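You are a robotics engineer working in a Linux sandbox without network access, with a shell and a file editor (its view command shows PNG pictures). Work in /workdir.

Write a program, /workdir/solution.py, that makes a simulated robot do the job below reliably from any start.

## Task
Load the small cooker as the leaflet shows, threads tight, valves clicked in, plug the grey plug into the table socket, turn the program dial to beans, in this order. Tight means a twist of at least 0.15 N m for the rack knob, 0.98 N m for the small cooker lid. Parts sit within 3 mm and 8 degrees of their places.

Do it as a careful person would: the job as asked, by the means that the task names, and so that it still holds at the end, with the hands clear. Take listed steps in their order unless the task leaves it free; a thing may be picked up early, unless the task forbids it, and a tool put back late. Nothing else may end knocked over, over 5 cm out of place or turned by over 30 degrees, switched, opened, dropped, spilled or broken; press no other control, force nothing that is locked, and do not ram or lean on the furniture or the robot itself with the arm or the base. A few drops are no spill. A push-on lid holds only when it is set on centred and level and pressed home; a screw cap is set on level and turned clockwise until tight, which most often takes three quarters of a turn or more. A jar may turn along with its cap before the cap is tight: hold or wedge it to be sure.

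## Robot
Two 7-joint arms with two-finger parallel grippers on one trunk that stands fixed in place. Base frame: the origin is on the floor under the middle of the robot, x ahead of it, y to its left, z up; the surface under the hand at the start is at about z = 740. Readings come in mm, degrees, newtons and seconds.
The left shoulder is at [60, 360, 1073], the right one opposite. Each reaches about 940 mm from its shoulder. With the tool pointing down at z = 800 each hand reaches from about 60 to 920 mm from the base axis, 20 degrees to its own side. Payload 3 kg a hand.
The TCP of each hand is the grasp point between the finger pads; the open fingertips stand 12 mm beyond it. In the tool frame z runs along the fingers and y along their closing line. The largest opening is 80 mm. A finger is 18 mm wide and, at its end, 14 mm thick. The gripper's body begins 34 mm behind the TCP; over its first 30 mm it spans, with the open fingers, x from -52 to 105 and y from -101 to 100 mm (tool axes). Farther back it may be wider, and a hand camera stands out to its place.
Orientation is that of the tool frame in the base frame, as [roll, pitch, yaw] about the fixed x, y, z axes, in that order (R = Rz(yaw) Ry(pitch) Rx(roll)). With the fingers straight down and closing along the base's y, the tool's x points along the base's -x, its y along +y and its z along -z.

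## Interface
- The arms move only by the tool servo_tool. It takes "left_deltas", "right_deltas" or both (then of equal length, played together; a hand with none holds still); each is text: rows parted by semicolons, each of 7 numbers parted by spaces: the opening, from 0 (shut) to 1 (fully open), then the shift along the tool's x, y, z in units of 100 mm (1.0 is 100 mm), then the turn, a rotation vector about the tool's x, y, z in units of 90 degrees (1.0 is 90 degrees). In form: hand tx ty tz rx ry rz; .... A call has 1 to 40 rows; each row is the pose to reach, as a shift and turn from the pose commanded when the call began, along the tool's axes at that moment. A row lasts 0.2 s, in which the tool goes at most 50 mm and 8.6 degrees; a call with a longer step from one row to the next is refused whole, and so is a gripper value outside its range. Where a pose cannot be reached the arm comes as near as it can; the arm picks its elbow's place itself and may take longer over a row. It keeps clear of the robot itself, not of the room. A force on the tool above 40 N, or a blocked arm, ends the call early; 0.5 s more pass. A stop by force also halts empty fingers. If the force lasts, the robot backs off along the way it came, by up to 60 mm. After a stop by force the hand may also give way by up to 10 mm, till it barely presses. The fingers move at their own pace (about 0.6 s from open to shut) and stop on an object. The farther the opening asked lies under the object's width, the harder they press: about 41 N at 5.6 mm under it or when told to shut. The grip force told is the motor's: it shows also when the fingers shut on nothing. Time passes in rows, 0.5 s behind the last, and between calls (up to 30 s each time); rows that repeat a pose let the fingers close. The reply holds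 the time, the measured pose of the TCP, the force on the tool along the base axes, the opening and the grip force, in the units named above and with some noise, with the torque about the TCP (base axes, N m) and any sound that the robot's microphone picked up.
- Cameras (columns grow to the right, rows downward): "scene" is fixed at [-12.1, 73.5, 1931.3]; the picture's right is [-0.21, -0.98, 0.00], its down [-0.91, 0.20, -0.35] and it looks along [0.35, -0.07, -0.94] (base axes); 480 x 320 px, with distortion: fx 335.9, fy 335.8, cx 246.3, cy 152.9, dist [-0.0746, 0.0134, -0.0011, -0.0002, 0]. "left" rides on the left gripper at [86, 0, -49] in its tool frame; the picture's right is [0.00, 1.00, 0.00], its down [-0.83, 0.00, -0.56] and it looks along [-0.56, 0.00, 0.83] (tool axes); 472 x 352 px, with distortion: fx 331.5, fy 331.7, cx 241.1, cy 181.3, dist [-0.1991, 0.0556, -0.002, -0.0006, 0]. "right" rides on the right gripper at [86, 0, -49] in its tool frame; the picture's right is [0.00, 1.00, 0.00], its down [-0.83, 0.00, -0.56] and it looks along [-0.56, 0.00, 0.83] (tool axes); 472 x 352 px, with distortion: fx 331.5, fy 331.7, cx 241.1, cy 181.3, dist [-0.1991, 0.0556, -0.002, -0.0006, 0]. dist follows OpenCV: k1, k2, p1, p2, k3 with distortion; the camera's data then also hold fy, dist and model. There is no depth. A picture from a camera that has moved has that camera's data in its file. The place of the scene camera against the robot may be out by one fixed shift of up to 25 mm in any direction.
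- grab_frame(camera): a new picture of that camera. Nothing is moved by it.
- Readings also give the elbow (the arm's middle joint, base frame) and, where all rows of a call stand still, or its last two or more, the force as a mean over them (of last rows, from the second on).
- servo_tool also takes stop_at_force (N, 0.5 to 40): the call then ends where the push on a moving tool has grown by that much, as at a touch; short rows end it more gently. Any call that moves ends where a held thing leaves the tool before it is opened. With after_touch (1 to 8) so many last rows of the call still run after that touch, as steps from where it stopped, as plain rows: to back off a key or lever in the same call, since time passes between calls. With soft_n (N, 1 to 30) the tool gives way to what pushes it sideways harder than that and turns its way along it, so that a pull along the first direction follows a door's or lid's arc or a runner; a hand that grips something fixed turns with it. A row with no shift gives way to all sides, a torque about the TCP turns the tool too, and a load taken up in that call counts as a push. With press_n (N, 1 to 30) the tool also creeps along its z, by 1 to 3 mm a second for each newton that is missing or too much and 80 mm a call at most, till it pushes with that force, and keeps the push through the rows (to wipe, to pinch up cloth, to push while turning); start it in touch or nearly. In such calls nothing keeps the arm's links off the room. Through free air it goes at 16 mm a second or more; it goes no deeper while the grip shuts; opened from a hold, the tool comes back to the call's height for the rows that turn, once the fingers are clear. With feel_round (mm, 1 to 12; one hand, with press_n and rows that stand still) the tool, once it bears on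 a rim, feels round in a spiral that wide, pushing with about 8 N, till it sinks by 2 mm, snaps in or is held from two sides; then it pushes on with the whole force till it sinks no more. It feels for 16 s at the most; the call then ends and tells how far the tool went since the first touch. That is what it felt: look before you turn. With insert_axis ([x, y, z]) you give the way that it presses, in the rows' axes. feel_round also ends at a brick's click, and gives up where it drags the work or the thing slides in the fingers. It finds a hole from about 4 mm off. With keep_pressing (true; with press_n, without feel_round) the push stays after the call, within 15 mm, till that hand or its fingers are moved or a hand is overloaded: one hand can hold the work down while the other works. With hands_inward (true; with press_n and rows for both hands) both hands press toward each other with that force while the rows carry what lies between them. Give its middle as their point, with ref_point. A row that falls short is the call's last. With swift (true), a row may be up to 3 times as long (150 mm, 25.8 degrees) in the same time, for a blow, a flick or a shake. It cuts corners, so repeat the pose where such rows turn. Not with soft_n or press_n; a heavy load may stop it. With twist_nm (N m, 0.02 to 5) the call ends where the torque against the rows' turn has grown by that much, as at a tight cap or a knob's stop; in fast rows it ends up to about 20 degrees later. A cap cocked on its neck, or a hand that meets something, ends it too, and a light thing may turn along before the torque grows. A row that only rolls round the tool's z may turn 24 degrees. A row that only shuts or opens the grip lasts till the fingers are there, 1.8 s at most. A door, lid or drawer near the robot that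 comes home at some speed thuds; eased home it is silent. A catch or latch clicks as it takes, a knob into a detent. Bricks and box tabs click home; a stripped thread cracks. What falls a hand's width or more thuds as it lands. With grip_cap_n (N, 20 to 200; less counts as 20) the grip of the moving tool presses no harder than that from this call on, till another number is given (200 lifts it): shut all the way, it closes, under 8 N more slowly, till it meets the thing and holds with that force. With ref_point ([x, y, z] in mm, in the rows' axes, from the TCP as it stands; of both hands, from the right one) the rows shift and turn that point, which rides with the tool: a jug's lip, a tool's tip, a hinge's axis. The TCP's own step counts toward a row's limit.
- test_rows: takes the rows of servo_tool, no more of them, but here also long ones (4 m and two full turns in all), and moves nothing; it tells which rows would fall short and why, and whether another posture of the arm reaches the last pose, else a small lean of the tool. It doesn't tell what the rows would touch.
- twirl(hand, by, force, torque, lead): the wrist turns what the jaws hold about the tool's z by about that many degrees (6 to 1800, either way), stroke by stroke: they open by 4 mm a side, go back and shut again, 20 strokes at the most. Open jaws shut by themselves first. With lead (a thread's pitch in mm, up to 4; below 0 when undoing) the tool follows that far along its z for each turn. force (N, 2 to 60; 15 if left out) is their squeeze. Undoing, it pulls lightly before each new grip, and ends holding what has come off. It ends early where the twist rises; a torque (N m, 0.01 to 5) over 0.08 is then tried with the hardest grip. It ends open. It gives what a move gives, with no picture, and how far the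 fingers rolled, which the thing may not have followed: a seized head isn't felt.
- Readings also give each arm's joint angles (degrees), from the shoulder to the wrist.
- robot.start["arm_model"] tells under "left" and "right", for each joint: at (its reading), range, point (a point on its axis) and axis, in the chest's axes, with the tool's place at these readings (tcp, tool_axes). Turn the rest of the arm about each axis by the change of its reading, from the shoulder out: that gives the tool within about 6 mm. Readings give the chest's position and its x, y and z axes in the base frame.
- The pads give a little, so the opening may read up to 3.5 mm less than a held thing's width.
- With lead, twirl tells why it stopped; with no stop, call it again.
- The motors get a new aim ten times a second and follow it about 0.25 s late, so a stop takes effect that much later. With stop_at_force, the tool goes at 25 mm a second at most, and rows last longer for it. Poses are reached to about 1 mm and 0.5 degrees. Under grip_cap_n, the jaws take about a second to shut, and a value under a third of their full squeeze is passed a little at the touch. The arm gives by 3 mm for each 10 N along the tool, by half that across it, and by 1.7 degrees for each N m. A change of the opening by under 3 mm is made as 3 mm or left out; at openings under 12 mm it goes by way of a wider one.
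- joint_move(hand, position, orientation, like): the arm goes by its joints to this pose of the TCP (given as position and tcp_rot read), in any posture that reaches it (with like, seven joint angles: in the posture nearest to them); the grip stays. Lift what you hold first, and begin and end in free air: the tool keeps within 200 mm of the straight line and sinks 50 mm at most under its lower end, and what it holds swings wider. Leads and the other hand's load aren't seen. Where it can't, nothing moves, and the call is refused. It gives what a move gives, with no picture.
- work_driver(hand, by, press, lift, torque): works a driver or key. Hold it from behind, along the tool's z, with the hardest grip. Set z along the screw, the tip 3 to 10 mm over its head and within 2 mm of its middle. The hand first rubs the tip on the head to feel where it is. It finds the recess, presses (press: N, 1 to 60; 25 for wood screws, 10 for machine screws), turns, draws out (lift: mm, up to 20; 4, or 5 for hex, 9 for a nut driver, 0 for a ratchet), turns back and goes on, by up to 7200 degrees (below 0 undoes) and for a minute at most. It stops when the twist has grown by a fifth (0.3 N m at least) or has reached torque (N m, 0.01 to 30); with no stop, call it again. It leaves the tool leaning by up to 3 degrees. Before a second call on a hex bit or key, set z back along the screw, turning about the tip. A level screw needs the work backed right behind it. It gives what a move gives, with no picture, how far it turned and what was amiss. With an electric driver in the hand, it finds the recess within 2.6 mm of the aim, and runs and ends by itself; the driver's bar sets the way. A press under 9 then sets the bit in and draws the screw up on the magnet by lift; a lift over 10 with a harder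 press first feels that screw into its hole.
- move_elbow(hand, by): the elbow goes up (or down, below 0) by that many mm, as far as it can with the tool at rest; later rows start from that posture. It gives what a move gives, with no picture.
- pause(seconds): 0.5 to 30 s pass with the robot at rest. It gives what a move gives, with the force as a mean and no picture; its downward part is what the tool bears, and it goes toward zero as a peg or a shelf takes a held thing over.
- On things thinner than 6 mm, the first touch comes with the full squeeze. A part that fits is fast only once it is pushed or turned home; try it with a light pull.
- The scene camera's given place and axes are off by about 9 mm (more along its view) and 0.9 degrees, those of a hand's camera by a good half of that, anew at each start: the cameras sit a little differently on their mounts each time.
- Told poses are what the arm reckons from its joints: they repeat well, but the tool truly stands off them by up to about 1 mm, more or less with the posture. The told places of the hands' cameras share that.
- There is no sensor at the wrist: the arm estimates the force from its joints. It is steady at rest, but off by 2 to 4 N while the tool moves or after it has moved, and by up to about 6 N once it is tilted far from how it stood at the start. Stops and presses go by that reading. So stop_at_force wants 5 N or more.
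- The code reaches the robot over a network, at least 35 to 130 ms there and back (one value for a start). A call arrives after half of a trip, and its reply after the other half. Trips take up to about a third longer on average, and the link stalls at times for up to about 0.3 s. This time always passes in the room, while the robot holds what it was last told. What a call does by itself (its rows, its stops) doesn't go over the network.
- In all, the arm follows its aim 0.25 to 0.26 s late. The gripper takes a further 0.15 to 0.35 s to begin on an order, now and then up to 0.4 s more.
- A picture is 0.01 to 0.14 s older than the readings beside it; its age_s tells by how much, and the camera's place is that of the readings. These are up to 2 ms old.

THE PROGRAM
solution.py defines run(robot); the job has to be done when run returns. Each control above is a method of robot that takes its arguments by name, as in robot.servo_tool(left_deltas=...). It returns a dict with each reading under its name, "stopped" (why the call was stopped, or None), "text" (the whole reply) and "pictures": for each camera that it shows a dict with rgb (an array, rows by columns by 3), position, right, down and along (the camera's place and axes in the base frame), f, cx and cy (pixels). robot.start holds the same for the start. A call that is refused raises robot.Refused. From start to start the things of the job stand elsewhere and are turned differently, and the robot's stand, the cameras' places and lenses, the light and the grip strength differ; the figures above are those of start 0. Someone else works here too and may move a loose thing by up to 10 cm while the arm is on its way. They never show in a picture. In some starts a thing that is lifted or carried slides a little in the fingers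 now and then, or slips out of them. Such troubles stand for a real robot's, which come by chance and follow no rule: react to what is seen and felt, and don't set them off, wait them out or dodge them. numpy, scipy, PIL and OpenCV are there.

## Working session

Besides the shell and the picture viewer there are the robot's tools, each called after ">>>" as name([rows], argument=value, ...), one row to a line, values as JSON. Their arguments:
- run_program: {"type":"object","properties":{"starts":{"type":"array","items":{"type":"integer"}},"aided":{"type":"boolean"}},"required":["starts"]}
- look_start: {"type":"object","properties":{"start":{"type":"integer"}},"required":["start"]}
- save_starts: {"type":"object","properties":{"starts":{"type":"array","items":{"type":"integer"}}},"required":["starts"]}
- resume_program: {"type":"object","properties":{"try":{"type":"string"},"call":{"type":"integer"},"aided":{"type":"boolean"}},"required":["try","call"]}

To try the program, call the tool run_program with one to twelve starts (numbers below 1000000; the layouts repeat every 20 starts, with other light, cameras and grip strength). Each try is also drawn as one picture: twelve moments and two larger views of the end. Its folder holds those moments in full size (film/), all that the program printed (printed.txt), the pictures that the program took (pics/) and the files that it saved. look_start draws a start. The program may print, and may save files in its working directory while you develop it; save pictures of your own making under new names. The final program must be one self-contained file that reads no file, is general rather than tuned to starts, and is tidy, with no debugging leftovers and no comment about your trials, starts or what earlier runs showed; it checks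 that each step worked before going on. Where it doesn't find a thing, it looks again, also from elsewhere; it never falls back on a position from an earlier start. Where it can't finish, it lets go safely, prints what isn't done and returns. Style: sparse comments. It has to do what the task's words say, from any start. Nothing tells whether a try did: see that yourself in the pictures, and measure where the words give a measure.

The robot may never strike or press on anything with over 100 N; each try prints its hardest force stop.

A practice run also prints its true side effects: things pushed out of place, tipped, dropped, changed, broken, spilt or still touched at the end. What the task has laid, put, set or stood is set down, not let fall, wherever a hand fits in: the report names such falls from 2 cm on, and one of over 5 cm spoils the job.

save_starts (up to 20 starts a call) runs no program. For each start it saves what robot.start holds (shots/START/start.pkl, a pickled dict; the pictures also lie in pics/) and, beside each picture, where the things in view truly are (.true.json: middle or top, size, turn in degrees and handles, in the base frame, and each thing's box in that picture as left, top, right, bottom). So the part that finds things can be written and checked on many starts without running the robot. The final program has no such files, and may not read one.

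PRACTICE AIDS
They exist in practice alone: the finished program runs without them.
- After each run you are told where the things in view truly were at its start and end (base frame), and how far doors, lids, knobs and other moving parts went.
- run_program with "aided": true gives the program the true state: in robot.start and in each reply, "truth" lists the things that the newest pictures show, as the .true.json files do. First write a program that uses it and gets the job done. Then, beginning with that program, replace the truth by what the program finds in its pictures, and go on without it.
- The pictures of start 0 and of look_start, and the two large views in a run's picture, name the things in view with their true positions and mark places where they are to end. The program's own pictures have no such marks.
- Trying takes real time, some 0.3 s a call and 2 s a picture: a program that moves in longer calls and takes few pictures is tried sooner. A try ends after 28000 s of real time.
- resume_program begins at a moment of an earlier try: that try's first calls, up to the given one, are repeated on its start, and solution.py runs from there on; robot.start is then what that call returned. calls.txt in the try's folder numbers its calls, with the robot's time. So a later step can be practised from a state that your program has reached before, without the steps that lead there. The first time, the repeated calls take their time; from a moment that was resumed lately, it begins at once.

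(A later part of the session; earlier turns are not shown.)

>>> run_program(starts=[1251,1252,1253,1254,1255,1256,1257,1258,1259,1280])

```text
start 1251: the program ran to its end; ended at 899 s after 401 calls; force stops 0; side effects: none; picture: runs/047_start1251/film.png
truly, at the start (base frame, mm): small inner pot middle [645.0, 245.0, 810.0], turned -92.0 degrees; pan rack middle [347.0, 242.0, 796.0], turned 41.0 degrees; bean pan middle [580.0, 492.0, 761.0], turned -15.0 degrees; rice pan middle [374.0, 457.0, 761.0], turned 86.0 degrees; drip cup middle [364.0, -109.0, 761.0], turned -176.0 degrees; rice spoon middle [467.0, -543.0, 747.0], turned -104.0 degrees; rack knob middle [371.0, -11.0, 751.0], turned -101.0 degrees; small cooker lid middle [395.0, -339.0, 786.0], turned -54.0 degrees; steam valve middle [248.0, -28.0, 752.0], turned 6.0 degrees; float valve middle [497.0, 228.0, 747.0], turned 54.0 degrees; grey plug middle [635.0, -444.0, 752.0], turned -90.0 degrees; table socket middle [742.0, -444.0, 787.0], turned -90.0 degrees; program dial middle [413.0, -24.0, 827.0], turned to 0.0 degrees (shut 0.0, open 210.0); small cooker cord middle [627.0, -274.0, 748.0]; small cooker middle [538.0, -26.0, 832.0], turned -90.0 degrees; leaflet middle [828.0, -24.0, 1033.0], turned -90.0 degrees
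truly, at the end (base frame, mm): rice spoon middle [475.0, 93.0, 910.0], turned 29.0 degrees; small cooker lid middle [540.0, -24.0, 972.0], turned -90.0 degrees; steam valve middle [596.0, -60.0, 986.0], turned 2.0 degrees; grey plug middle [720.0, -444.0, 787.0], turned -90.0 degrees; table socket middle [742.0, -444.0, 787.0], turned -90.0 degrees; program dial middle [413.0, -25.0, 827.0], turned to 210.0 degrees (shut 0.0, open 210.0); small cooker middle [538.0, -26.0, 832.0], turned -90.0 degrees; pin block middle [320.0, -59.0, 748.0], turned -90.0 degrees
truly, parts that move: program dial turns from 0 (shut) to 210 (open) degrees: 0 at the start, 0 to 210 on the way, 210 at the end

start 1252: the program ran to its end; ended at 679 s after 483 calls; force stops 0; side effects: none; picture: runs/047_start1252/film.png
truly, at the start (base frame, mm): small inner pot middle [740.0, 294.0, 810.0], turned -96.0 degrees; pan rack middle [458.0, 289.0, 796.0], turned -76.0 degrees; bean pan middle [657.0, 516.0, 761.0], turned -94.0 degrees; rice pan middle [445.0, 510.0, 761.0], turned -85.0 degrees; drip cup middle [473.0, -62.0, 761.0], turned -105.0 degrees; rice spoon middle [479.0, -483.0, 747.0], turned -96.0 degrees; rack knob middle [444.0, 45.0, 751.0], turned 20.0 degrees; small cooker lid middle [495.0, -289.0, 786.0], turned -54.0 degrees; steam valve middle [576.0, 249.0, 752.0], turned -168.0 degrees; grey plug middle [735.0, -394.0, 752.0], turned -90.0 degrees; table socket middle [842.0, -394.0, 787.0], turned -90.0 degrees; program dial middle [513.0, 26.0, 827.0], turned to 0.0 degrees (shut 0.0, open 210.0); small cooker middle [638.0, 24.0, 832.0], turned -90.0 degrees; leaflet middle [928.0, 27.0, 1033.0], turned -91.0 degrees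; small cooker cord middle [727.0, -224.0, 748.0]
truly, at the end (base frame, mm): small inner pot middle [787.0, 443.0, 833.0], turned -89.0 degrees; pan rack middle [458.0, 289.0, 796.0], turned -76.0 degrees; bean pan middle [657.0, 517.0, 761.0], turned -94.0 degrees; rice pan middle [445.0, 510.0, 761.0], turned -85.0 degrees; drip cup middle [473.0, -62.0, 761.0], turned -105.0 degrees; rice spoon middle [479.0, -483.0, 747.0], turned -96.0 degrees; rack knob middle [444.0, 45.0, 751.0], turned 20.0 degrees; small cooker lid middle [495.0, -289.0, 786.0], turned -54.0 degrees; steam valve middle [576.0, 249.0, 752.0], turned -168.0 degrees; grey plug middle [735.0, -394.0, 752.0], turned -90.0 degrees; table socket middle [842.0, -394.0, 787.0], turned -90.0 degrees; program dial middle [513.0, 26.0, 827.0], turned to 0.0 degrees (shut 0.0, open 210.0); leaflet middle [928.0, 27.0, 1033.0], turned -91.0 degrees; small cooker middle [638.0, 24.0, 832.0], turned -90.0 degrees
truly, parts that move: program dial turns from 0 (shut) to 210 (open) degrees: 0 at the start, 0 to 0 on the way, 0 at the end
Trying again, as the pot slipped in the hand.
Trying again, as the pot was not found.
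Trying again, as the pot was not found.
Trying again, as the pot was not found.
Stopped, as the pot was not found. Not done: pot, rack, bean pan, rice pan, knob, centring, lid, steam valve, float valve, drip cup, spoon, plug, dial.

start 1253: the program ran to its end; ended at 855 s after 390 calls; force stops 0; side effects: none; picture: runs/047_start1253/film.png
truly, at the start (base frame, mm): small inner pot middle [629.0, 237.0, 810.0], turned -90.0 degrees; pan rack middle [380.0, 224.0, 796.0], turned 102.0 degrees; bean pan middle [601.0, 454.0, 761.0], turned -91.0 degrees; rice pan middle [387.0, 428.0, 761.0], turned -106.0 degrees; drip cup middle [322.0, -120.0, 761.0], turned 10.0 degrees; rice spoon middle [473.0, -540.0, 747.0], turned -84.0 degrees; rack knob middle [370.0, 92.0, 751.0], turned 94.0 degrees; small cooker lid middle [395.0, -339.0, 786.0], turned -54.0 degrees; steam valve middle [383.0, -31.0, 752.0], turned 176.0 degrees; grey plug middle [635.0, -444.0, 752.0], turned -90.0 degrees; table socket middle [742.0, -444.0, 787.0], turned -90.0 degrees; program dial middle [413.0, -24.0, 827.0], turned to 0.0 degrees (shut 0.0, open 210.0); small cooker cord middle [626.0, -274.0, 748.0]; small cooker middle [538.0, -26.0, 832.0], turned -90.0 degrees; leaflet middle [828.0, -24.0, 1033.0], turned -90.0 degrees
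truly, at the end (base frame, mm): drip cup middle [322.0, -120.0, 761.0], turned 10.0 degrees; rice spoon middle [473.0, -540.0, 747.0], turned -84.0 degrees; small cooker lid middle [540.0, -24.0, 972.0], turned -90.0 degrees; steam valve middle [596.0, -60.0, 986.0], turned -27.0 degrees; grey plug middle [635.0, -444.0, 752.0], turned -90.0 degrees; table socket middle [742.0, -444.0, 787.0], turned -90.0 degrees; program dial middle [413.0, -24.0, 827.0], turned to 0.0 degrees (shut 0.0, open 210.0); small cooker middle [538.0, -26.0, 832.0], turned -90.0 degrees; leaflet middle [828.0, -24.0, 1033.0], turned -90.0 degrees; pin block middle [320.0, -59.0, 748.0], turned -90.0 degrees
truly, parts that move: program dial turns from 0 (shut) to 210 (open) degrees: 0 at the start, 0 to 0 on the way, 0 at the end
Trying again, as the rice pan slipped in the hand.
Trying again, as the float valve slipped in the hand.
Trying again, as there is no way to take the float valve.
Trying again, as there is no way to take the float valve.
Trying again, as there is no way to take the float valve.
Stopped, as there is no way to take the float valve. Not done: float valve, drip cup, spoon, plug, dial.

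start 1254: the program ran to its end; ended at 965 s after 432 calls; force stops 0; side effects: none; picture: runs/047_start1254/film.png
truly, at the start (base frame, mm): small inner pot middle [572.0, 186.0, 810.0], turned -93.0 degrees; pan rack middle [278.0, 114.0, 796.0], turned 87.0 degrees; bean pan middle [488.0, 426.0, 761.0], turned 101.0 degrees; rice pan middle [280.0, 431.0, 761.0], turned -170.0 degrees; drip cup middle [371.0, -254.0, 761.0], turned 0.0 degrees; rice spoon middle [397.0, -581.0, 747.0], turned -87.0 degrees; rack knob middle [317.0, -18.0, 751.0], turned 146.0 degrees; small cooker lid middle [365.0, -410.0, 786.0], turned -90.0 degrees; steam valve middle [252.0, 225.0, 752.0], turned 68.0 degrees; grey plug middle [585.0, -494.0, 752.0], turned -90.0 degrees; table socket middle [692.0, -494.0, 787.0], turned -90.0 degrees; program dial middle [363.0, -74.0, 827.0], turned to 0.0 degrees (shut 0.0, open 210.0); leaflet middle [778.0, -74.0, 1033.0], turned -90.0 degrees; small cooker middle [488.0, -76.0, 832.0], turned -90.0 degrees; small cooker cord middle [577.0, -324.0, 748.0]
truly, at the end (base frame, mm): rice spoon middle [428.0, 45.0, 910.0], turned 28.0 degrees; small cooker lid middle [490.0, -74.0, 972.0], turned -90.0 degrees; steam valve middle [546.0, -110.0, 986.0], turned 68.0 degrees; grey plug middle [670.0, -494.0, 787.0], turned -90.0 degrees; table socket middle [692.0, -494.0, 787.0], turned -90.0 degrees; program dial middle [363.0, -73.0, 827.0], turned to 210.0 degrees (shut 0.0, open 210.0); small cooker middle [488.0, -76.0, 832.0], turned -90.0 degrees; pin block middle [270.0, -109.0, 748.0], turned -90.0 degrees
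truly, parts that move: program dial turns from 0 (shut) to 210 (open) degrees: 0 at the start, 0 to 210 on the way, 210 at the end

start 1255: the program ran to its end; ended at 882 s after 365 calls; force stops 0; side effects: none; picture: runs/047_start1255/film.png
truly, at the start (base frame, mm): small inner pot middle [636.0, 247.0, 810.0], turned -93.0 degrees; pan rack middle [385.0, 225.0, 796.0], turned -88.0 degrees; bean pan middle [615.0, 493.0, 761.0], turned -50.0 degrees; rice pan middle [377.0, 423.0, 761.0], turned -87.0 degrees; drip cup middle [306.0, 43.0, 761.0], turned -170.0 degrees; rice spoon middle [340.0, -536.0, 747.0], turned -87.0 degrees; rack knob middle [259.0, 376.0, 751.0], turned -5.0 degrees; small cooker lid middle [395.0, -339.0, 786.0], turned -54.0 degrees; steam valve middle [263.0, 265.0, 752.0], turned 87.0 degrees; grey plug middle [635.0, -444.0, 752.0], turned -90.0 degrees; table socket middle [742.0, -444.0, 787.0], turned -90.0 degrees; program dial middle [413.0, -24.0, 827.0], turned to 0.0 degrees (shut 0.0, open 210.0); small cooker middle [538.0, -26.0, 832.0], turned -90.0 degrees; leaflet middle [828.0, -24.0, 1033.0], turned -90.0 degrees; small cooker cord middle [626.0, -274.0, 748.0]; pin block middle [320.0, -59.0, 748.0], turned -90.0 degrees
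truly, at the end (base frame, mm): drip cup middle [602.0, -141.0, 876.0], turned 28.0 degrees; rice spoon middle [476.0, 93.0, 910.0], turned 29.0 degrees; small cooker lid middle [540.0, -24.0, 972.0], turned -90.0 degrees; grey plug middle [720.0, -444.0, 787.0], turned -90.0 degrees; table socket middle [742.0, -444.0, 787.0], turned -90.0 degrees; program dial middle [413.0, -24.0, 827.0], turned to 210.0 degrees (shut 0.0, open 210.0); small cooker middle [538.0, -26.0, 832.0], turned -90.0 degrees; pin block middle [320.0, -59.0, 748.0], turned -90.0 degrees
truly, parts that move: program dial turns from 0 (shut) to 210 (open) degrees: 0 at the start, 0 to 210 on the way, 210 at the end

start 1256: the program ran to its end; ended at 859 s after 383 calls; force stops 0; side effects: none; picture: runs/047_start1256/film.png
truly, at the start (base frame, mm): small inner pot middle [685.0, 214.0, 810.0], turned -95.0 degrees; pan rack middle [371.0, 28.0, 796.0], turned 9.0 degrees; bean pan middle [702.0, 453.0, 761.0], turned 95.0 degrees; rice pan middle [422.0, 369.0, 761.0], turned 11.0 degrees; drip cup middle [333.0, -240.0, 761.0], turned 108.0 degrees; rice spoon middle [481.0, -658.0, 747.0], turned -87.0 degrees; rack knob middle [427.0, 200.0, 751.0], turned -38.0 degrees; small cooker lid middle [437.0, -427.0, 786.0], turned -13.0 degrees; steam valve middle [434.0, 144.0, 752.0], turned 80.0 degrees; grey plug middle [685.0, -544.0, 752.0], turned -90.0 degrees; table socket middle [792.0, -544.0, 787.0], turned -90.0 degrees; program dial middle [463.0, -124.0, 827.0], turned to 0.0 degrees (shut 0.0, open 210.0); small cooker middle [588.0, -126.0, 832.0], turned -90.0 degrees; small cooker cord middle [676.0, -374.0, 748.0]; leaflet middle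 [878.0, -124.0, 1033.0], turned -90.0 degrees
truly, at the end (base frame, mm): drip cup middle [651.0, -242.0, 876.0], turned 28.0 degrees; rice spoon middle [528.0, -5.0, 910.0], turned 28.0 degrees; small cooker lid middle [590.0, -124.0, 972.0], turned -91.0 degrees; steam valve middle [645.0, -160.0, 986.0], turned 82.0 degrees; grey plug middle [770.0, -544.0, 787.0], turned -90.0 degrees; table socket middle [792.0, -544.0, 787.0], turned -90.0 degrees; program dial middle [463.0, -124.0, 827.0], turned to 210.0 degrees (shut 0.0, open 210.0); small cooker middle [588.0, -126.0, 832.0], turned -90.0 degrees
truly, parts that move: program dial turns from 0 (shut) to 210 (open) degrees: 0 at the start, 0 to 210 on the way, 210 at the end

start 1257: the program ran to its end; ended at 844 s after 374 calls; force stops 0; side effects: none; picture: runs/047_start1257/film.png
truly, at the start (base frame, mm): small inner pot middle [625.0, 302.0, 810.0], turned -102.0 degrees; pan rack middle [334.0, 276.0, 796.0], turned -86.0 degrees; bean pan middle [581.0, 541.0, 761.0], turned 165.0 degrees; rice pan middle [339.0, 501.0, 761.0], turned 116.0 degrees; drip cup middle [302.0, -82.0, 761.0], turned 30.0 degrees; rice spoon middle [438.0, -494.0, 747.0], turned -77.0 degrees; rack knob middle [259.0, 123.0, 751.0], turned 149.0 degrees; small cooker lid middle [395.0, -289.0, 786.0], turned -54.0 degrees; steam valve middle [345.0, 107.0, 752.0], turned -54.0 degrees; grey plug middle [635.0, -394.0, 752.0], turned -90.0 degrees; table socket middle [742.0, -394.0, 787.0], turned -90.0 degrees; program dial middle [413.0, 26.0, 827.0], turned to 0.0 degrees (shut 0.0, open 210.0); leaflet middle [828.0, 26.0, 1033.0], turned -90.0 degrees; small cooker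 middle [538.0, 24.0, 832.0], turned -90.0 degrees; small cooker cord middle [627.0, -224.0, 748.0]
truly, at the end (base frame, mm): drip cup middle [603.0, -92.0, 876.0], turned 28.0 degrees; rice spoon middle [476.0, 142.0, 910.0], turned 29.0 degrees; small cooker lid middle [540.0, 26.0, 972.0], turned -89.0 degrees; steam valve middle [596.0, -10.0, 986.0], turned -58.0 degrees; float valve middle [595.0, 66.0, 984.0], turned -24.0 degrees; grey plug middle [720.0, -394.0, 787.0], turned -90.0 degrees; table socket middle [742.0, -394.0, 787.0], turned -90.0 degrees; program dial middle [413.0, 25.0, 827.0], turned to 210.0 degrees (shut 0.0, open 210.0); small cooker middle [538.0, 24.0, 832.0], turned -90.0 degrees
truly, parts that move: program dial turns from 0 (shut) to 210 (open) degrees: 0 at the start, 0 to 210 on the way, 210 at the end

start 1258: the program ran to its end; ended at 890 s after 405 calls; force stops 0; side effects: none; picture: runs/047_start1258/film.png
truly, at the start (base frame, mm): small inner pot middle [646.0, 239.0, 810.0], turned -85.0 degrees; pan rack middle [398.0, 301.0, 796.0], turned 103.0 degrees; bean pan middle [650.0, 476.0, 761.0], turned -21.0 degrees; rice pan middle [419.0, 504.0, 761.0], turned -168.0 degrees; drip cup middle [430.0, 170.0, 761.0], turned 113.0 degrees; rice spoon middle [515.0, -553.0, 747.0], turned -108.0 degrees; rack knob middle [337.0, -132.0, 751.0], turned 153.0 degrees; small cooker lid middle [395.0, -339.0, 786.0], turned -54.0 degrees; steam valve middle [263.0, 171.0, 752.0], turned 176.0 degrees; grey plug middle [635.0, -444.0, 752.0], turned -90.0 degrees; table socket middle [742.0, -444.0, 787.0], turned -90.0 degrees; program dial middle [413.0, -24.0, 827.0], turned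 to 0.0 degrees (shut 0.0, open 210.0); small cooker middle [538.0, -26.0, 832.0], turned -90.0 degrees; leaflet middle [828.0, -24.0, 1033.0], turned -90.0 degrees; small cooker cord middle [627.0, -274.0, 748.0]; pin block middle [320.0, -59.0, 748.0], turned -90.0 degrees
truly, at the end (base frame, mm): drip cup middle [602.0, -143.0, 876.0], turned -152.0 degrees; rice spoon middle [479.0, 95.0, 910.0], turned 28.0 degrees; small cooker lid middle [540.0, -24.0, 972.0], turned -90.0 degrees; steam valve middle [597.0, -60.0, 986.0], turned 178.0 degrees; grey plug middle [720.0, -444.0, 787.0], turned -90.0 degrees; table socket middle [742.0, -444.0, 787.0], turned -90.0 degrees; program dial middle [413.0, -24.0, 827.0], turned to 210.0 degrees (shut 0.0, open 210.0); small cooker middle [538.0, -26.0, 832.0], turned -90.0 degrees
truly, parts that move: program dial turns from 0 (shut) to 210 (open) degrees: 0 at the start, 0 to 210 on the way, 210 at the end

start 1259: the program ran to its end; ended at 872 s after 395 calls; force stops 1, the hardest at 40 N; side effects: none; picture: runs/047_start1259/film.png
truly, at the start (base frame, mm): small inner pot middle [632.0, 288.0, 810.0], turned -93.0 degrees; pan rack middle [407.0, 287.0, 796.0], turned -153.0 degrees; bean pan middle [699.0, 570.0, 761.0], turned 35.0 degrees; rice pan middle [397.0, 501.0, 761.0], turned -93.0 degrees; drip cup middle [322.0, 79.0, 761.0], turned -177.0 degrees; rice spoon middle [515.0, -484.0, 747.0], turned -91.0 degrees; rack knob middle [314.0, -53.0, 751.0], turned 156.0 degrees; small cooker lid middle [445.0, -289.0, 786.0], turned -54.0 degrees; steam valve middle [404.0, 64.0, 752.0], turned 169.0 degrees; grey plug middle [685.0, -394.0, 752.0],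 turned -90.0 degrees; table socket middle [792.0, -394.0, 787.0], turned -90.0 degrees; program dial middle [463.0, 26.0, 827.0], turned to 0.0 degrees (shut 0.0, open 210.0); small cooker middle [588.0, 24.0, 832.0], turned -90.0 degrees; small cooker cord middle [676.0, -224.0, 748.0]; leaflet middle [878.0, 26.0, 1033.0], turned -90.0 degrees
truly, at the end (base frame, mm): rice spoon middle [526.0, 141.0, 910.0], turned 28.0 degrees; small cooker lid middle [590.0, 26.0, 972.0], turned -90.0 degrees; steam valve middle [646.0, -10.0, 986.0], turned -72.0 degrees; float valve middle [646.0, 66.0, 984.0], turned 55.0 degrees; grey plug middle [770.0, -394.0, 787.0], turned -90.0 degrees; table socket middle [792.0, -394.0, 787.0], turned -90.0 degrees; program dial middle [463.0, 25.0, 827.0], turned to 210.0 degrees (shut 0.0, open 210.0); small cooker middle [588.0, 24.0, 832.0], turned -90.0 degrees; pin block middle [370.0, -9.0, 748.0], turned -90.0 degrees
truly, parts that move: program dial turns from 0 (shut) to 210 (open) degrees: 0 at the start, 0 to 210 on the way, 210 at the end

start 1280: the program ran to its end; ended at 966 s after 461 calls; force stops 0; side effects: none; picture: runs/047_start1280/film.png
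truly, at the start (base frame, mm): small inner pot middle [577.0, 296.0, 810.0], turned -80.0 degrees; pan rack middle [324.0, 284.0, 796.0], turned -93.0 degrees; bean pan middle [579.0, 516.0, 761.0], turned -3.0 degrees; rice pan middle [304.0, 503.0, 761.0], turned -37.0 degrees; drip cup middle [307.0, 119.0, 761.0], turned -65.0 degrees; rice spoon middle [429.0, -496.0, 747.0], turned -98.0 degrees; rack knob middle [299.0, 43.0, 751.0], turned -166.0 degrees; small cooker lid middle [345.0, -289.0, 786.0], turned -54.0 degrees; steam valve middle [243.0, 111.0, 752.0], turned 151.0 degrees; grey plug middle [585.0, -394.0, 752.0], turned -90.0 degrees; table socket middle [691.0, -394.0, 787.0], turned -90.0 degrees; program dial middle [363.0, 26.0, 827.0], turned to 0.0 degrees (shut 0.0, open 210.0); leaflet middle [778.0, 26.0, 1033.0], turned -90.0 degrees; small cooker middle [488.0, 24.0, 832.0], turned -90.0 degrees; small cooker cord middle [576.0, -224.0, 748.0]
truly, at the end (base frame, mm): drip cup middle [553.0, -92.0, 876.0], turned 28.0 degrees; rice spoon middle [428.0, 144.0, 910.0], turned 28.0 degrees; small cooker lid middle [490.0, 26.0, 972.0], turned -90.0 degrees; steam valve middle [546.0, -10.0, 986.0], turned 145.0 degrees; grey plug middle [670.0, -394.0, 787.0], turned -90.0 degrees; table socket middle [691.0, -394.0, 787.0], turned -90.0 degrees; program dial middle [363.0, 26.0, 827.0], turned to 210.0 degrees (shut 0.0, open 210.0); small cooker middle [488.0, 24.0, 832.0], turned -90.0 degrees
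truly, parts that move: program dial turns from 0 (shut) to 210 (open) degrees: 0 at the start, 0 to 210 on the way, 210 at the end
```

```bash
cd /workdir; cat dev/lastpics.py; ls runs/047_start1252/pics/*.png | wc -l; ls runs/047_start1253/pics/*.png | wc -l; sed -n 25,75p runs/047_start1252/calls.txt | tr '\n' ';'; echo; tail -n 110 runs/047_start1253/calls.txt | tr '\n' ';'
```

```text
import sys, glob, cv2, numpy as np
run=sys.argv[1]; a,b=int(sys.argv[2]),int(sys.argv[3])
fs=[f for f in sorted(glob.glob('/workdir/runs/'+run+'/pics/*_[lr]*.png'),key=lambda f:int(f.split('/')[-1].split('_')[0])) if a<=int(f.split('/')[-1].split('_')[0])<=b]
L=[]
for f in fs[:12]:
    im=cv2.imread(f)[::-1,::-1]; im=np.ascontiguousarray((255*(im/255.)**.75).astype(np.uint8)); cv2.putText(im,f.split('/')[-1][:-4],(3,14),0,.5,(0,255,255),1); L.append(im)
n=3 if len(L)<10 else 4
while len(L)%n: L.append(L[0]*0)
cv2.imwrite(sys.argv[4] if len(sys.argv)>4 else '/workdir/tmp/m.png',np.vstack([np.hstack(L[i:i+n]) for i in range(0,len(L),n)]))
118
61
25 25.4 s servo_tool;26 25.4 s grab_frame;27 25.6 s test_rows;28 28.2 s servo_tool;29 28.3 s grab_frame;30 31.4 s test_rows;31 34.3 s servo_tool;32 34.4 s grab_frame;33 34.6 s test_rows;34 38.4 s servo_tool;35 38.4 s grab_frame;36 38.6 s test_rows;37 42.6 s servo_tool;38 42.7 s grab_frame;39 42.9 s test_rows;40 49.7 s servo_tool;41 49.8 s test_rows;42 53.8 s servo_tool;43 53.9 s grab_frame;44 54.0 s test_rows;45 57.8 s servo_tool;46 57.9 s grab_frame;47 58.1 s test_rows;48 62.1 s servo_tool;49 62.1 s grab_frame;50 92.2 s test_rows;51 98.4 s servo_tool;52 98.5 s grab_frame;53 99.9 s servo_tool;54 102.9 s servo_tool;55 104.5 s servo_tool;56 107.6 s servo_tool;57 107.8 s test_rows;58 109.1 s servo_tool;59 110.2 s servo_tool;60 112.0 s servo_tool;61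 113.2 s servo_tool;62 113.3 s test_rows;63 116.3 s servo_tool;64 116.5 s test_rows;65 121.1 s servo_tool;66 121.2 s grab_frame;67 121.4 s test_rows;68 125.8 s servo_tool;69 126.7 s servo_tool;70 126.9 s test_rows;71 130.7 s servo_tool;72 131.6 s servo_tool;73 131.7 s grab_frame;74 132.1 s test_rows;75 134.2 s servo_tool;
281 660.9 s servo_tool;282 662.7 s servo_tool;283 662.8 s grab_frame;284 663.0 s test_rows;285 665.4 s servo_tool;286 665.5 s grab_frame;287 665.8 s test_rows;288 670.3 s servo_tool;289 671.3 s servo_tool;290 671.5 s test_rows;291 675.1 s servo_tool;292 675.2 s grab_frame;293 676.6 s test_rows;294 680.2 s servo_tool;295 680.6 s test_rows;296 682.2 s servo_tool;297 682.5 s test_rows;298 684.1 s servo_tool;299 684.5 s test_rows;300 685.9 s servo_tool;301 690.8 s joint_move;302 690.9 s test_rows;303 693.7 s servo_tool;304 693.8 s grab_frame;305 695.0 s servo_tool;306 698.0 s servo_tool;307 699.8 s servo_tool;308 702.5 s servo_tool;309 702.9 s test_rows;310 710.6 s servo_tool;311 711.6 s servo_tool;312 713.3 s servo_tool;313 716.1 s servo_tool;314 717.6 s servo_tool;315 719.7 s servo_tool;316 721.0 s servo_tool;317 721.1 s grab_frame;318 723.5 s test_rows;319 728.1 s servo_tool;320 728.2 s grab_frame;321 729.5 s servo_tool;322 732.5 s servo_tool;323 734.0 s servo_tool;324 736.6 s servo_tool;325 737.0 s test_rows;326 740.1 s servo_tool;327 741.3 s servo_tool;328 743.1 s servo_tool;329 744.2 s servo_tool;330 744.4 s test_rows;331 746.6 s servo_tool;332 746.7 s grab_frame;333 746.9 s test_rows;334 751.5 s servo_tool;335 751.7 s test_rows;336 755.2 s servo_tool;337 755.3 s grab_frame;338 755.8 s test_rows;339 759.4 s servo_tool;340 760.4 s servo_tool;341 760.5 s test_rows;342 763.5 s servo_tool;343 763.6 s grab_frame;344 763.8 s test_rows;345 767.4 s servo_tool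;346 767.5 s grab_frame;347 768.0 s test_rows;348 770.2 s servo_tool;349 770.2 s grab_frame;350 770.6 s test_rows;351 773.4 s servo_tool;352 773.4 s grab_frame;353 780.3 s test_rows;354 782.5 s servo_tool;355 782.6 s grab_frame;356 782.8 s test_rows;357 788.0 s servo_tool;358 789.0 s servo_tool;359 789.2 s test_rows;360 792.8 s servo_tool;361 793.8 s servo_tool;362 793.9 s grab_frame;363 800.6 s test_rows;364 804.2 s servo_tool;365 804.4 s test_rows;366 808.8 s servo_tool;367 808.9 s grab_frame;368 809.1 s test_rows;369 813.7 s servo_tool;370 814.7 s servo_tool;371 814.9 s test_rows;372 818.5 s servo_tool;373 819.5 s servo_tool;374 819.5 s grab_frame;375 825.9 s test_rows;376 829.5 s servo_tool;377 830.5 s servo_tool;378 830.7 s test_rows;379 835.3 s servo_tool;380 836.3 s servo_tool;381 836.4 s grab_frame;382 836.6 s test_rows;383 841.0 s servo_tool;384 841.2 s test_rows;385 844.8 s servo_tool;386 844.8 s grab_frame;387 851.8 s test_rows;388 853.2 s servo_tool;389 853.3 s test_rows;390 854.6 s servo_tool;
```

View /workdir/runs/047_start1252/film.png

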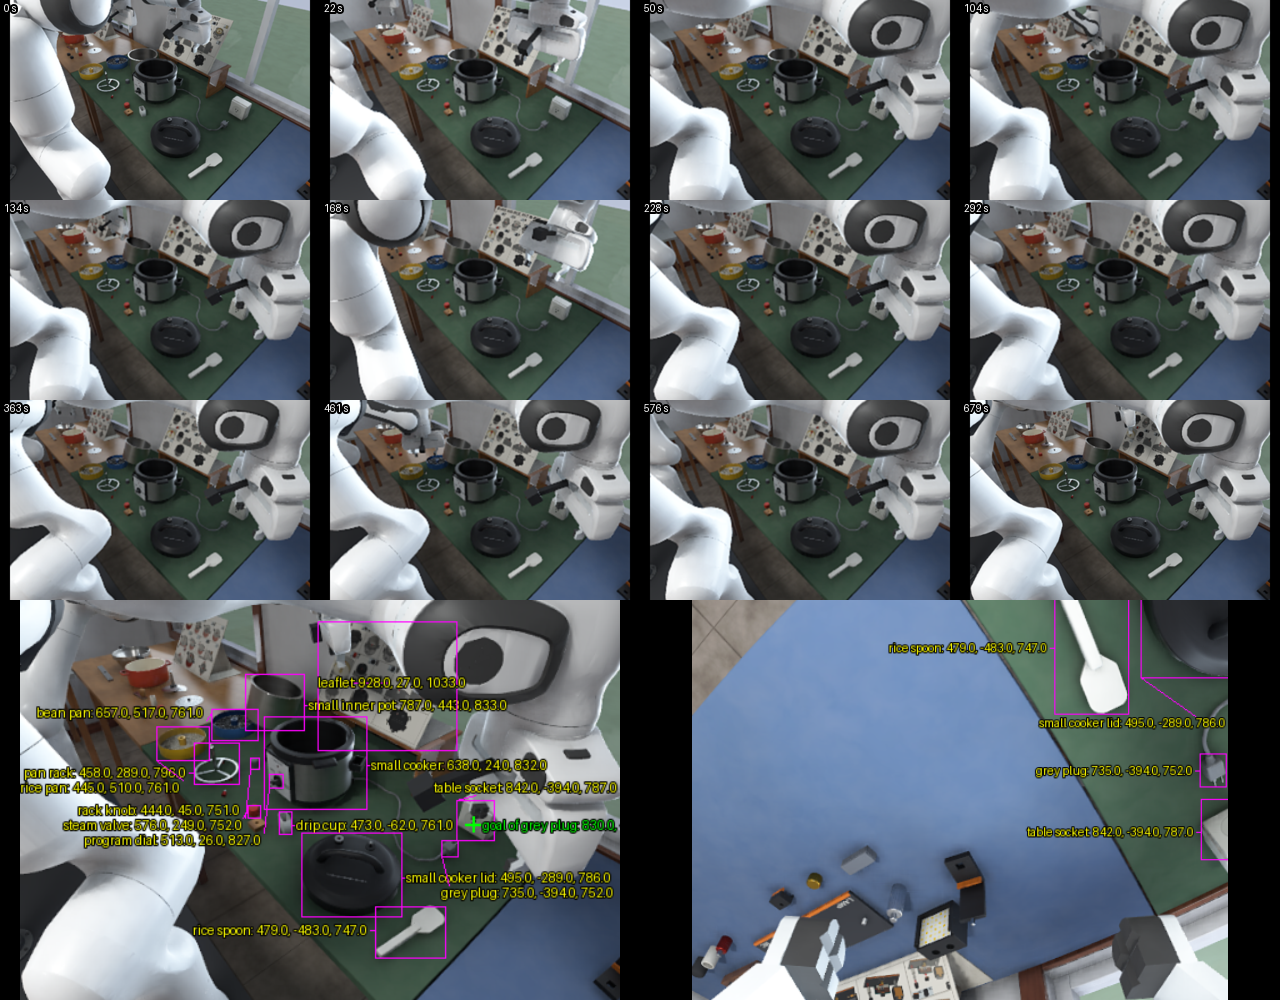

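View /workdir/runs/047_start1253/film.png

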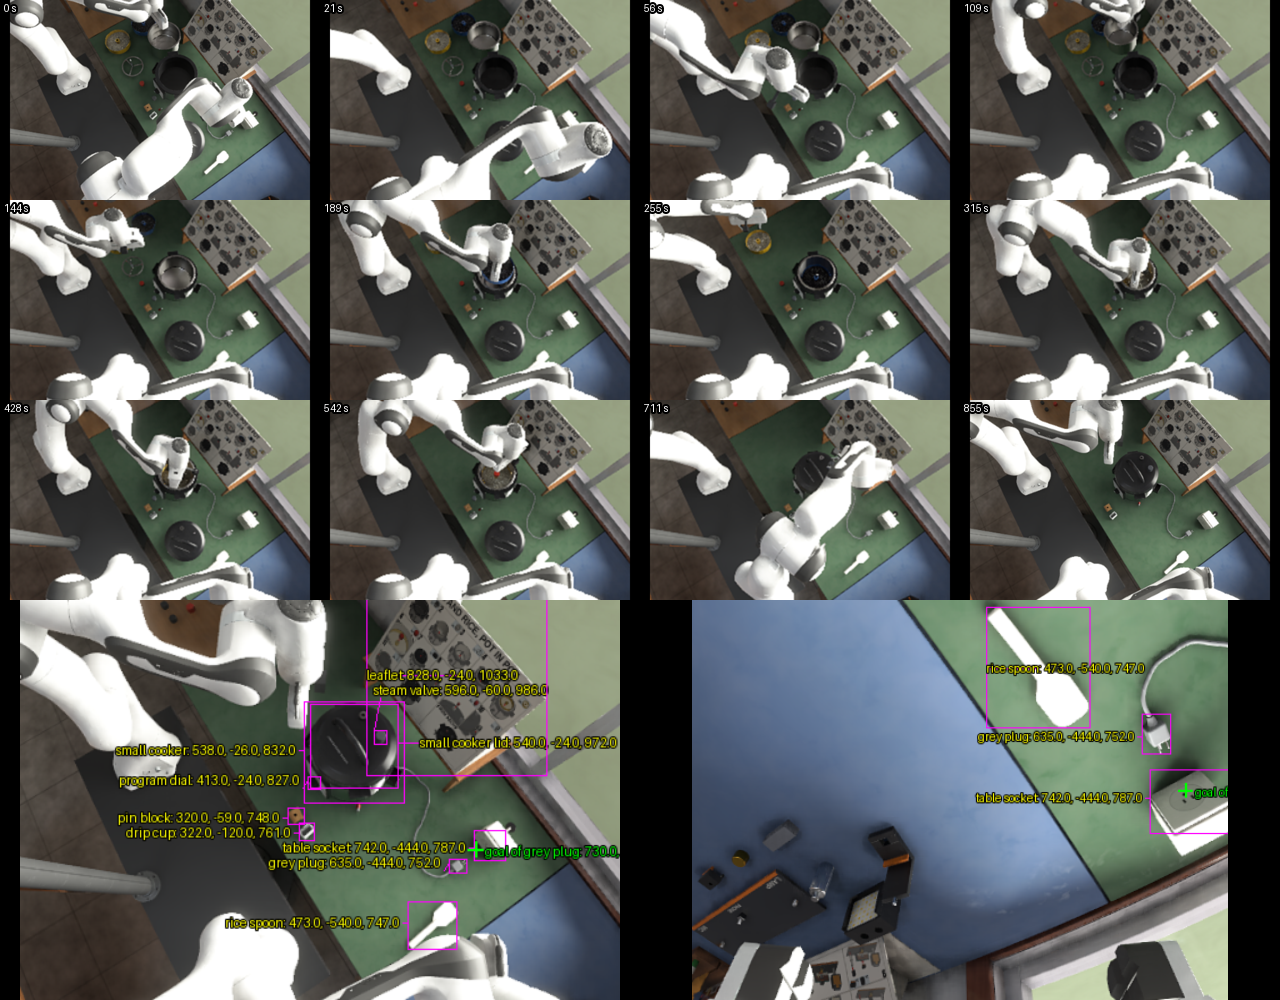

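```bash
cd /workdir; cat src/d_plan.py
```

```text
class Grip:
    """A way to hold a part: the tool's pose in the part's frame, the opening before it and the width held, give or
    take play."""

    def __init__(self, tool, opening, width, cost=0.0, play=2.5):
        self.tool, self.opening, self.width, self.cost, self.play = tool, opening, width, cost, play


def upright(height, opening, width, pitches=(0,), yaws=(0,)):
    return [Grip(shift(z=height + max(0, abs(pitch) - 35) * .3) @ pointing(yaw, pitch), opening, width, abs(pitch) / 10)
            for yaw in yaws for pitch in pitches]


def lying(length, opening, width):
    """Grips on a part that lies with its x up, leaning so that they also serve once it stands."""
    return [Grip(shift(9.3, 0, length) @ pointing(yaw, pitch), opening, width, cost)
            for yaw, pitch, cost in [(180, 55, 0), (180, 65, 2), (0, -62, 0), (0, -70, 2)]]


def from_above(length, opening, width, yaws, cost=0.0):
    """Grips on a part that lies with its x up and is to stay so."""
    return [Grip(shift(-7, 0, length) @ turn(y=90) @ turn(z=yaw) @ shift(-4 * np.sign(pitch), 0, 14.5 + abs(pitch) / 18)
                 @ pointing(0, pitch), opening, width, cost + abs(pitch) / 15)
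            for yaw in yaws for pitch in (0, 25, 31, -20, -35, -50)]


def any_way_up(height, radius, opening, width, spin=0):
    """Grips on a part that stands on either end or lies with its x, turned by spin, up; the first two can tip it."""
    ways = [(21 - radius, 23, 0, -57), (21 - radius, 23, 180, 34), (0, height - 5, 0, 0),
            (max(0, 17 - radius), height / 2, 0, -90), (max(0, 17 - radius), height / 2, 180, 90)]
    return [Grip(turn(z=spin) @ end @ shift(x, 0, z) @ pointing(yaw, pitch), opening, width)
            for end in (turn(), shift(z=height) @ turn(x=180)) for x, z, yaw, pitch in ways]


LEANS = (0, 15, -15, 28, -30, -45, -55)
GRIPS = {
    'pot': [Grip(shift(0, 92, 122) @ pointing(yaw), 40, 3.5) for yaw in (0, 180)],
    'rack': upright(105, 50, 11, yaws=range(0, 120, 20)),
    'bean pan': upright(45.5, 55, 25),
    'rice pan': upright(45.5, 55, 25),
    'knob': upright(17, 50, 29),
    'lid': [Grip(LID_HANDLE @ shift(z=3) @ pointing(yaw), 55, 17.5) for yaw in (0, 180)],
    'steam valve': upright(18, 48, 26, LEANS),
    'float valve': lying(22, 32, 12),
    'drip cup': upright(40, 58, 39.5, (0, 20, -20, 30, -30, 40, -40), (90, -90)),
    'spoon': lying(105, 36, 17),
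    'plug': [Grip(shift(-16, 0, 18) @ pointing(yaw, pitch), 48, 26, cost)
             for yaw, pitch, cost in [(180, -35, 0), (0, 25, 3)]],
}
# Grips that only have to move a part across the table.
LOOSE_GRIPS = {
    'rack': upright(103, 50, 11, (0, 25, -25), range(0, 120, 30)),
    'bean pan': upright(45.5, 55, 25, (0, 15, -15, -28)),
    'rice pan': upright(45.5, 55, 25, (0, 15, -15, -28)),
    'knob': upright(17, 50, 29, LEANS),
    'lid': [Grip(LID_HANDLE @ shift(z=3) @ pointing(yaw, pitch), 55, 17.5, abs(pitch) / 10)
            for yaw in (0, 180) for pitch in (0, 20, -20)],
    'steam valve': GRIPS['steam valve'],
    'float valve': from_above(17, 32, 12, (0, 180)) + from_above(12, 42, 22.5, (90, -90), 6)
    + from_above(18, 32, 14, (-15, 15, 165, 195), 4),
    'drip cup': upright(34, 58, 39.5, (0, 25, -25, -45), (90, -90)) + upright(34, 42, 23, (0, 25, -25, -45), (0, 180)),
    'spoon': from_above(92, 36, 17, (0, 180)),
}
TOPPLED_GRIPS = {
    'knob': any_way_up(22, 15.3, 50, 29),
    'steam valve': any_way_up(24, 13.5, 48, 26),
    'float valve': [Grip(HEADSTAND @ shift(5, 0, 16.5) @ pointing(*way), 32, 12) for way in [(180, 30), (0, -30)]],
    'drip cup': any_way_up(42, 19.8, 42, 23) + any_way_up(42, 11.7, 58, 39.5, 90),
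}
LAID_OUT = {'float valve': headed((0, 90, -90, 180), on_side(6.5, 12)), 'spoon': headed((0, -45, 45), on_side(6.7, 85)),
            'drip cup': headed((0, 90)), 'lid': headed((-54, 36, 126, -144))}
ROUND = [turn(z=a) for a in range(0, 360, 15)]
SYMMETRY = {'lid': [turn()], 'plug': [turn()], 'drip cup': [turn(), turn(z=180)], 'spoon': [turn(), turn(z=180)],
            'rack': [turn(), turn(z=120), turn(z=240)]}


def spins(name, T):
    """The poses in which the part looks as it does in T; one that lies keeps its x up."""
    return [T] if lies(T) else [T @ S for S in SYMMETRY.get(name, ROUND)]


def aligned(name, T, like):
    """T turned about the part's own axis, as far as the part's symmetry allows, to be nearest to like."""
    if name in SYMMETRY or lies(T):
        return min(spins(name, T), key=lambda other: norm(rotvec_of(inverse(like) @ other)))
    return T @ turn(z=bearing((inverse(T) @ like)[:3, 0]))


def is_large(name):
    return MODELS[name].size > 60


def hover_of(name):
    return 120 if is_large(name) else 70


class Errand:
    """Where a part may go and how it may be held, with the lift and the twist that the hand needs there."""

    def __init__(self, name, goals, grips, lift=50, twist=0):
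        self.name, self.goals, self.grips, self.lift, self.twist = name, goals, grips, lift, twist


class Plan:
    """The arm and grip for an errand, with the tool's poses where it takes and leaves the part."""

    def __init__(self, cost, arm, grip, take, leave):
        self.cost, self.arm, self.grip, self.take, self.leave = cost, arm, grip, take, leave
        self.path = None

    def paths(self, errand):
        height = max(self.take[2, 3] + 70, self.leave[2, 3] + errand.lift)
        lifted, over = (raised(T, height - T[2, 3]) for T in (self.take, self.leave))
        first = stations([backed(self.take, hover_of(errand.name)), self.take, lifted], 70)
        last = stations([over, self.leave, self.leave @ turn(z=errand.twist)])[1:]
        return [first + between(lifted, over, 130, 30, spin) + last for spin in whole_turns(lifted, over)]


def tool_costs(world, arm, name, poses, gap, way):
    """What it costs to bring the tool to each of the poses from way(pose)."""
    cost = np.maximum(0, [-arm.sign * T[1, 3] for T in poses]) / 40
    for points, scale in [(finger_points(gap), 5), (HAND, 5 if is_large(name) else 3)]:
        room = np.minimum(world.room_at(poses, points, [name], floor=15),
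                          world.room_at([way(T, 30) for T in poses], points, [name]))
        cost += (np.maximum(0, 14 - room) / scale) ** 2 + 1000 * (room < 1)
    cost += 25 * (room < 5) * (way is backed) + 1000 * (World().room_at(poses, hand_points(gap)) < -1)
    free = np.flatnonzero(cost < 1000)
    if len(free):
        cost[free] += arm.chain.best_postures(np.array([[way(poses[i], 70), poses[i]] for i in free]), world)[1]
    return cost


def aversion(shunned, arm, poses):
    """The extra cost of poses near those at which the arm has already failed."""
    failed = [bad for other, bad in shunned if other is arm]
    return np.array([sum(8 * (norm((bad - T)[:3, 3]) < 200) + 17 * (apart(bad, T) < 45) for bad in failed)
                     for T in poses])


def make_plan(world, arms, errand, shunned=()):
    """The cheapest way to run the errand, or None."""
    name, plans = errand.name, []
    for arm, grip in itertools.product(arms, errand.grips):
        takes, leaves = ([T @ grip.tool for T in poses] for poses in (spins(name, world[name]), errand.goals))
        cost = tool_costs(world, arm, name, takes, grip.opening, backed) + aversion(shunned, arm, takes) + grip.cost
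        if cost.min() < 1000:
            cost = cost[:, None] + tool_costs(world, arm, name, leaves, grip.width + 10, raised)
            cost += aversion(shunned, arm, leaves)
            cost += np.array([[abs(heading_change(A, B)) for B in leaves] for A in takes]) / 90
            for i, j in zip(*np.unravel_index(np.argsort(cost, None)[:4], cost.shape)):
                plans.append(Plan(cost[i, j], arm, grip, takes[i], leaves[j]))
    plans = sorted((plan for plan in plans if plan.cost < 1000), key=lambda plan: plan.cost)
    rated = []
    for arm in arms:
        own = [plan for plan in plans if plan.arm is arm][:10]
        options = [(plan, path) for plan in own for path in plan.paths(errand)]
        if options:
            strains = arm.chain.best_postures(padded([path for _, path in options]), world)[1]
            rated += [(plan.cost + strain + len(path) / 8, plan, path)
                      for (plan, path), strain in zip(options, strains)]
    cost, plan, path = min(rated, key=lambda option: option[0], default=(1000, None, None))
    if cost < 1000:
        plan.cost, plan.path = cost, path
        return plan


def makeshift_grips(world, arms, name):
    """The easiest of many grips from above, for a part that lies awkwardly and only has to come free."""
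    T, rated = world[name], []
    for yaw in range(0, 360, 15):
        frame = shift(*middle_of(name, T)[:2]) @ turn(z=yaw + bearing(T[:3, 2 * lies(T)]))
        x, y, z = carry(inverse(frame) @ T, MODELS[name].points).T
        for along in np.linspace(x.min() + 3, x.max() - 3, 5):
            held, near = (np.abs(x - along) < reach for reach in (7, 12))
            width = np.ptp(y[held])
            if np.ptp(y[near]) - 1 < width < 45:
                height = max(foot_of(name, T)[2] + 14.5, z[held].max() - 14)
                over = frame @ shift(along, y[held].min() + width / 2, height)
                tools = [over @ shift(-pitch / 8, 0, abs(pitch) / 18) @ pointing(0, pitch)
                         for pitch in (0, 15, 30, -20, -35, -50)]
                costs = np.min([tool_costs(world, arm, name, tools, width + 12, backed) for arm in arms], 0)
                grip = Grip(inverse(T) @ tools[costs.argmin()], width + 12, width,
                            abs(along) / 4 + width / 5, width * .6)
                rated.append((costs.min() + grip.cost, grip))
    return [grip for cost, grip in sorted(rated, key=lambda pair: pair[0])[:8] if cost < 1000]


def free_spots(world, outline, name, rest=None):
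    """Poses for the part on open stretches of the table that are easy to reach, the best first."""
    cooker, size = place_of(world['cooker']), MODELS[name].size
    places = table_grid(30).reshape(-1, 3)
    off_cord = (places[:, 0] < cooker[0] - size) | (places[:, 1] > cooker[1] + 200)
    places = places[(inland(outline, places) > size + 30) & off_cord]
    room = world.room(places[:, None] + np.outer((10, 60, 120, 180), UP), [name], floor=1000, far=250) - size
    reach = np.hypot(places[:, 0] - 60, np.abs(places[:, 1]) - 360)
    merit = np.minimum(room, 110) - norm(places - place_of(world[name])) / 12 - np.abs(reach - 480) / 4 \
        - np.maximum(0, np.abs(places[:, 1]) - 400) / 3
    spots = distinct([(m, shift(*place)) for m, place, r in zip(merit, places, room) if r > 25], 6, 80)
    rests = headed(range(0, 360, 45), rest) if rest is not None else LAID_OUT.get(name, [np.eye(4)])
    return [spot @ T for _, spot in spots for T in rests]


def way_out(world, arm):
    """Rows that lift the load, first sliding it aside if something hangs over it on the table."""
    start, points = arm.pose, arm.points()
    ways = [[start, raised(start, 60)], [start, backed(start, 60)]]
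    for distance, heading in itertools.product((10, 20, 35, 50), range(0, 360, 30)):
        aside = shift(*carry(turn(z=heading), vec(distance, 0, 2))) @ start
        ways.append([aside, raised(aside, 60)])
    begun = min(2, world.room_at([start], points, floor=1000)[0] - 2.5)
    stand = World(leaflet=world['leaflet'])  # its place is known less well, so it gets a wider berth

    def worth(way):
        slide, rise = (world.room_at(between(A, B, 8, 8), points, floor=1000).min() for A, B in zip([start] + way, way))
        rise = min(rise, stand.room_at(between(*way, 8, 8), points, floor=1000).min() - 16)
        return min(rise, 9) - norm(place_of(way[0]) - place_of(start)) / 8 - 100 * (slide < begun)

    first, second = max(ways, key=worth) if on_table(arm.load, arm.load_pose) and worth(ways[0]) < 9 else ways[0]
    return between(start, first, 8, 8) + [first] + between(first, second, 15, 8) + [second]
```

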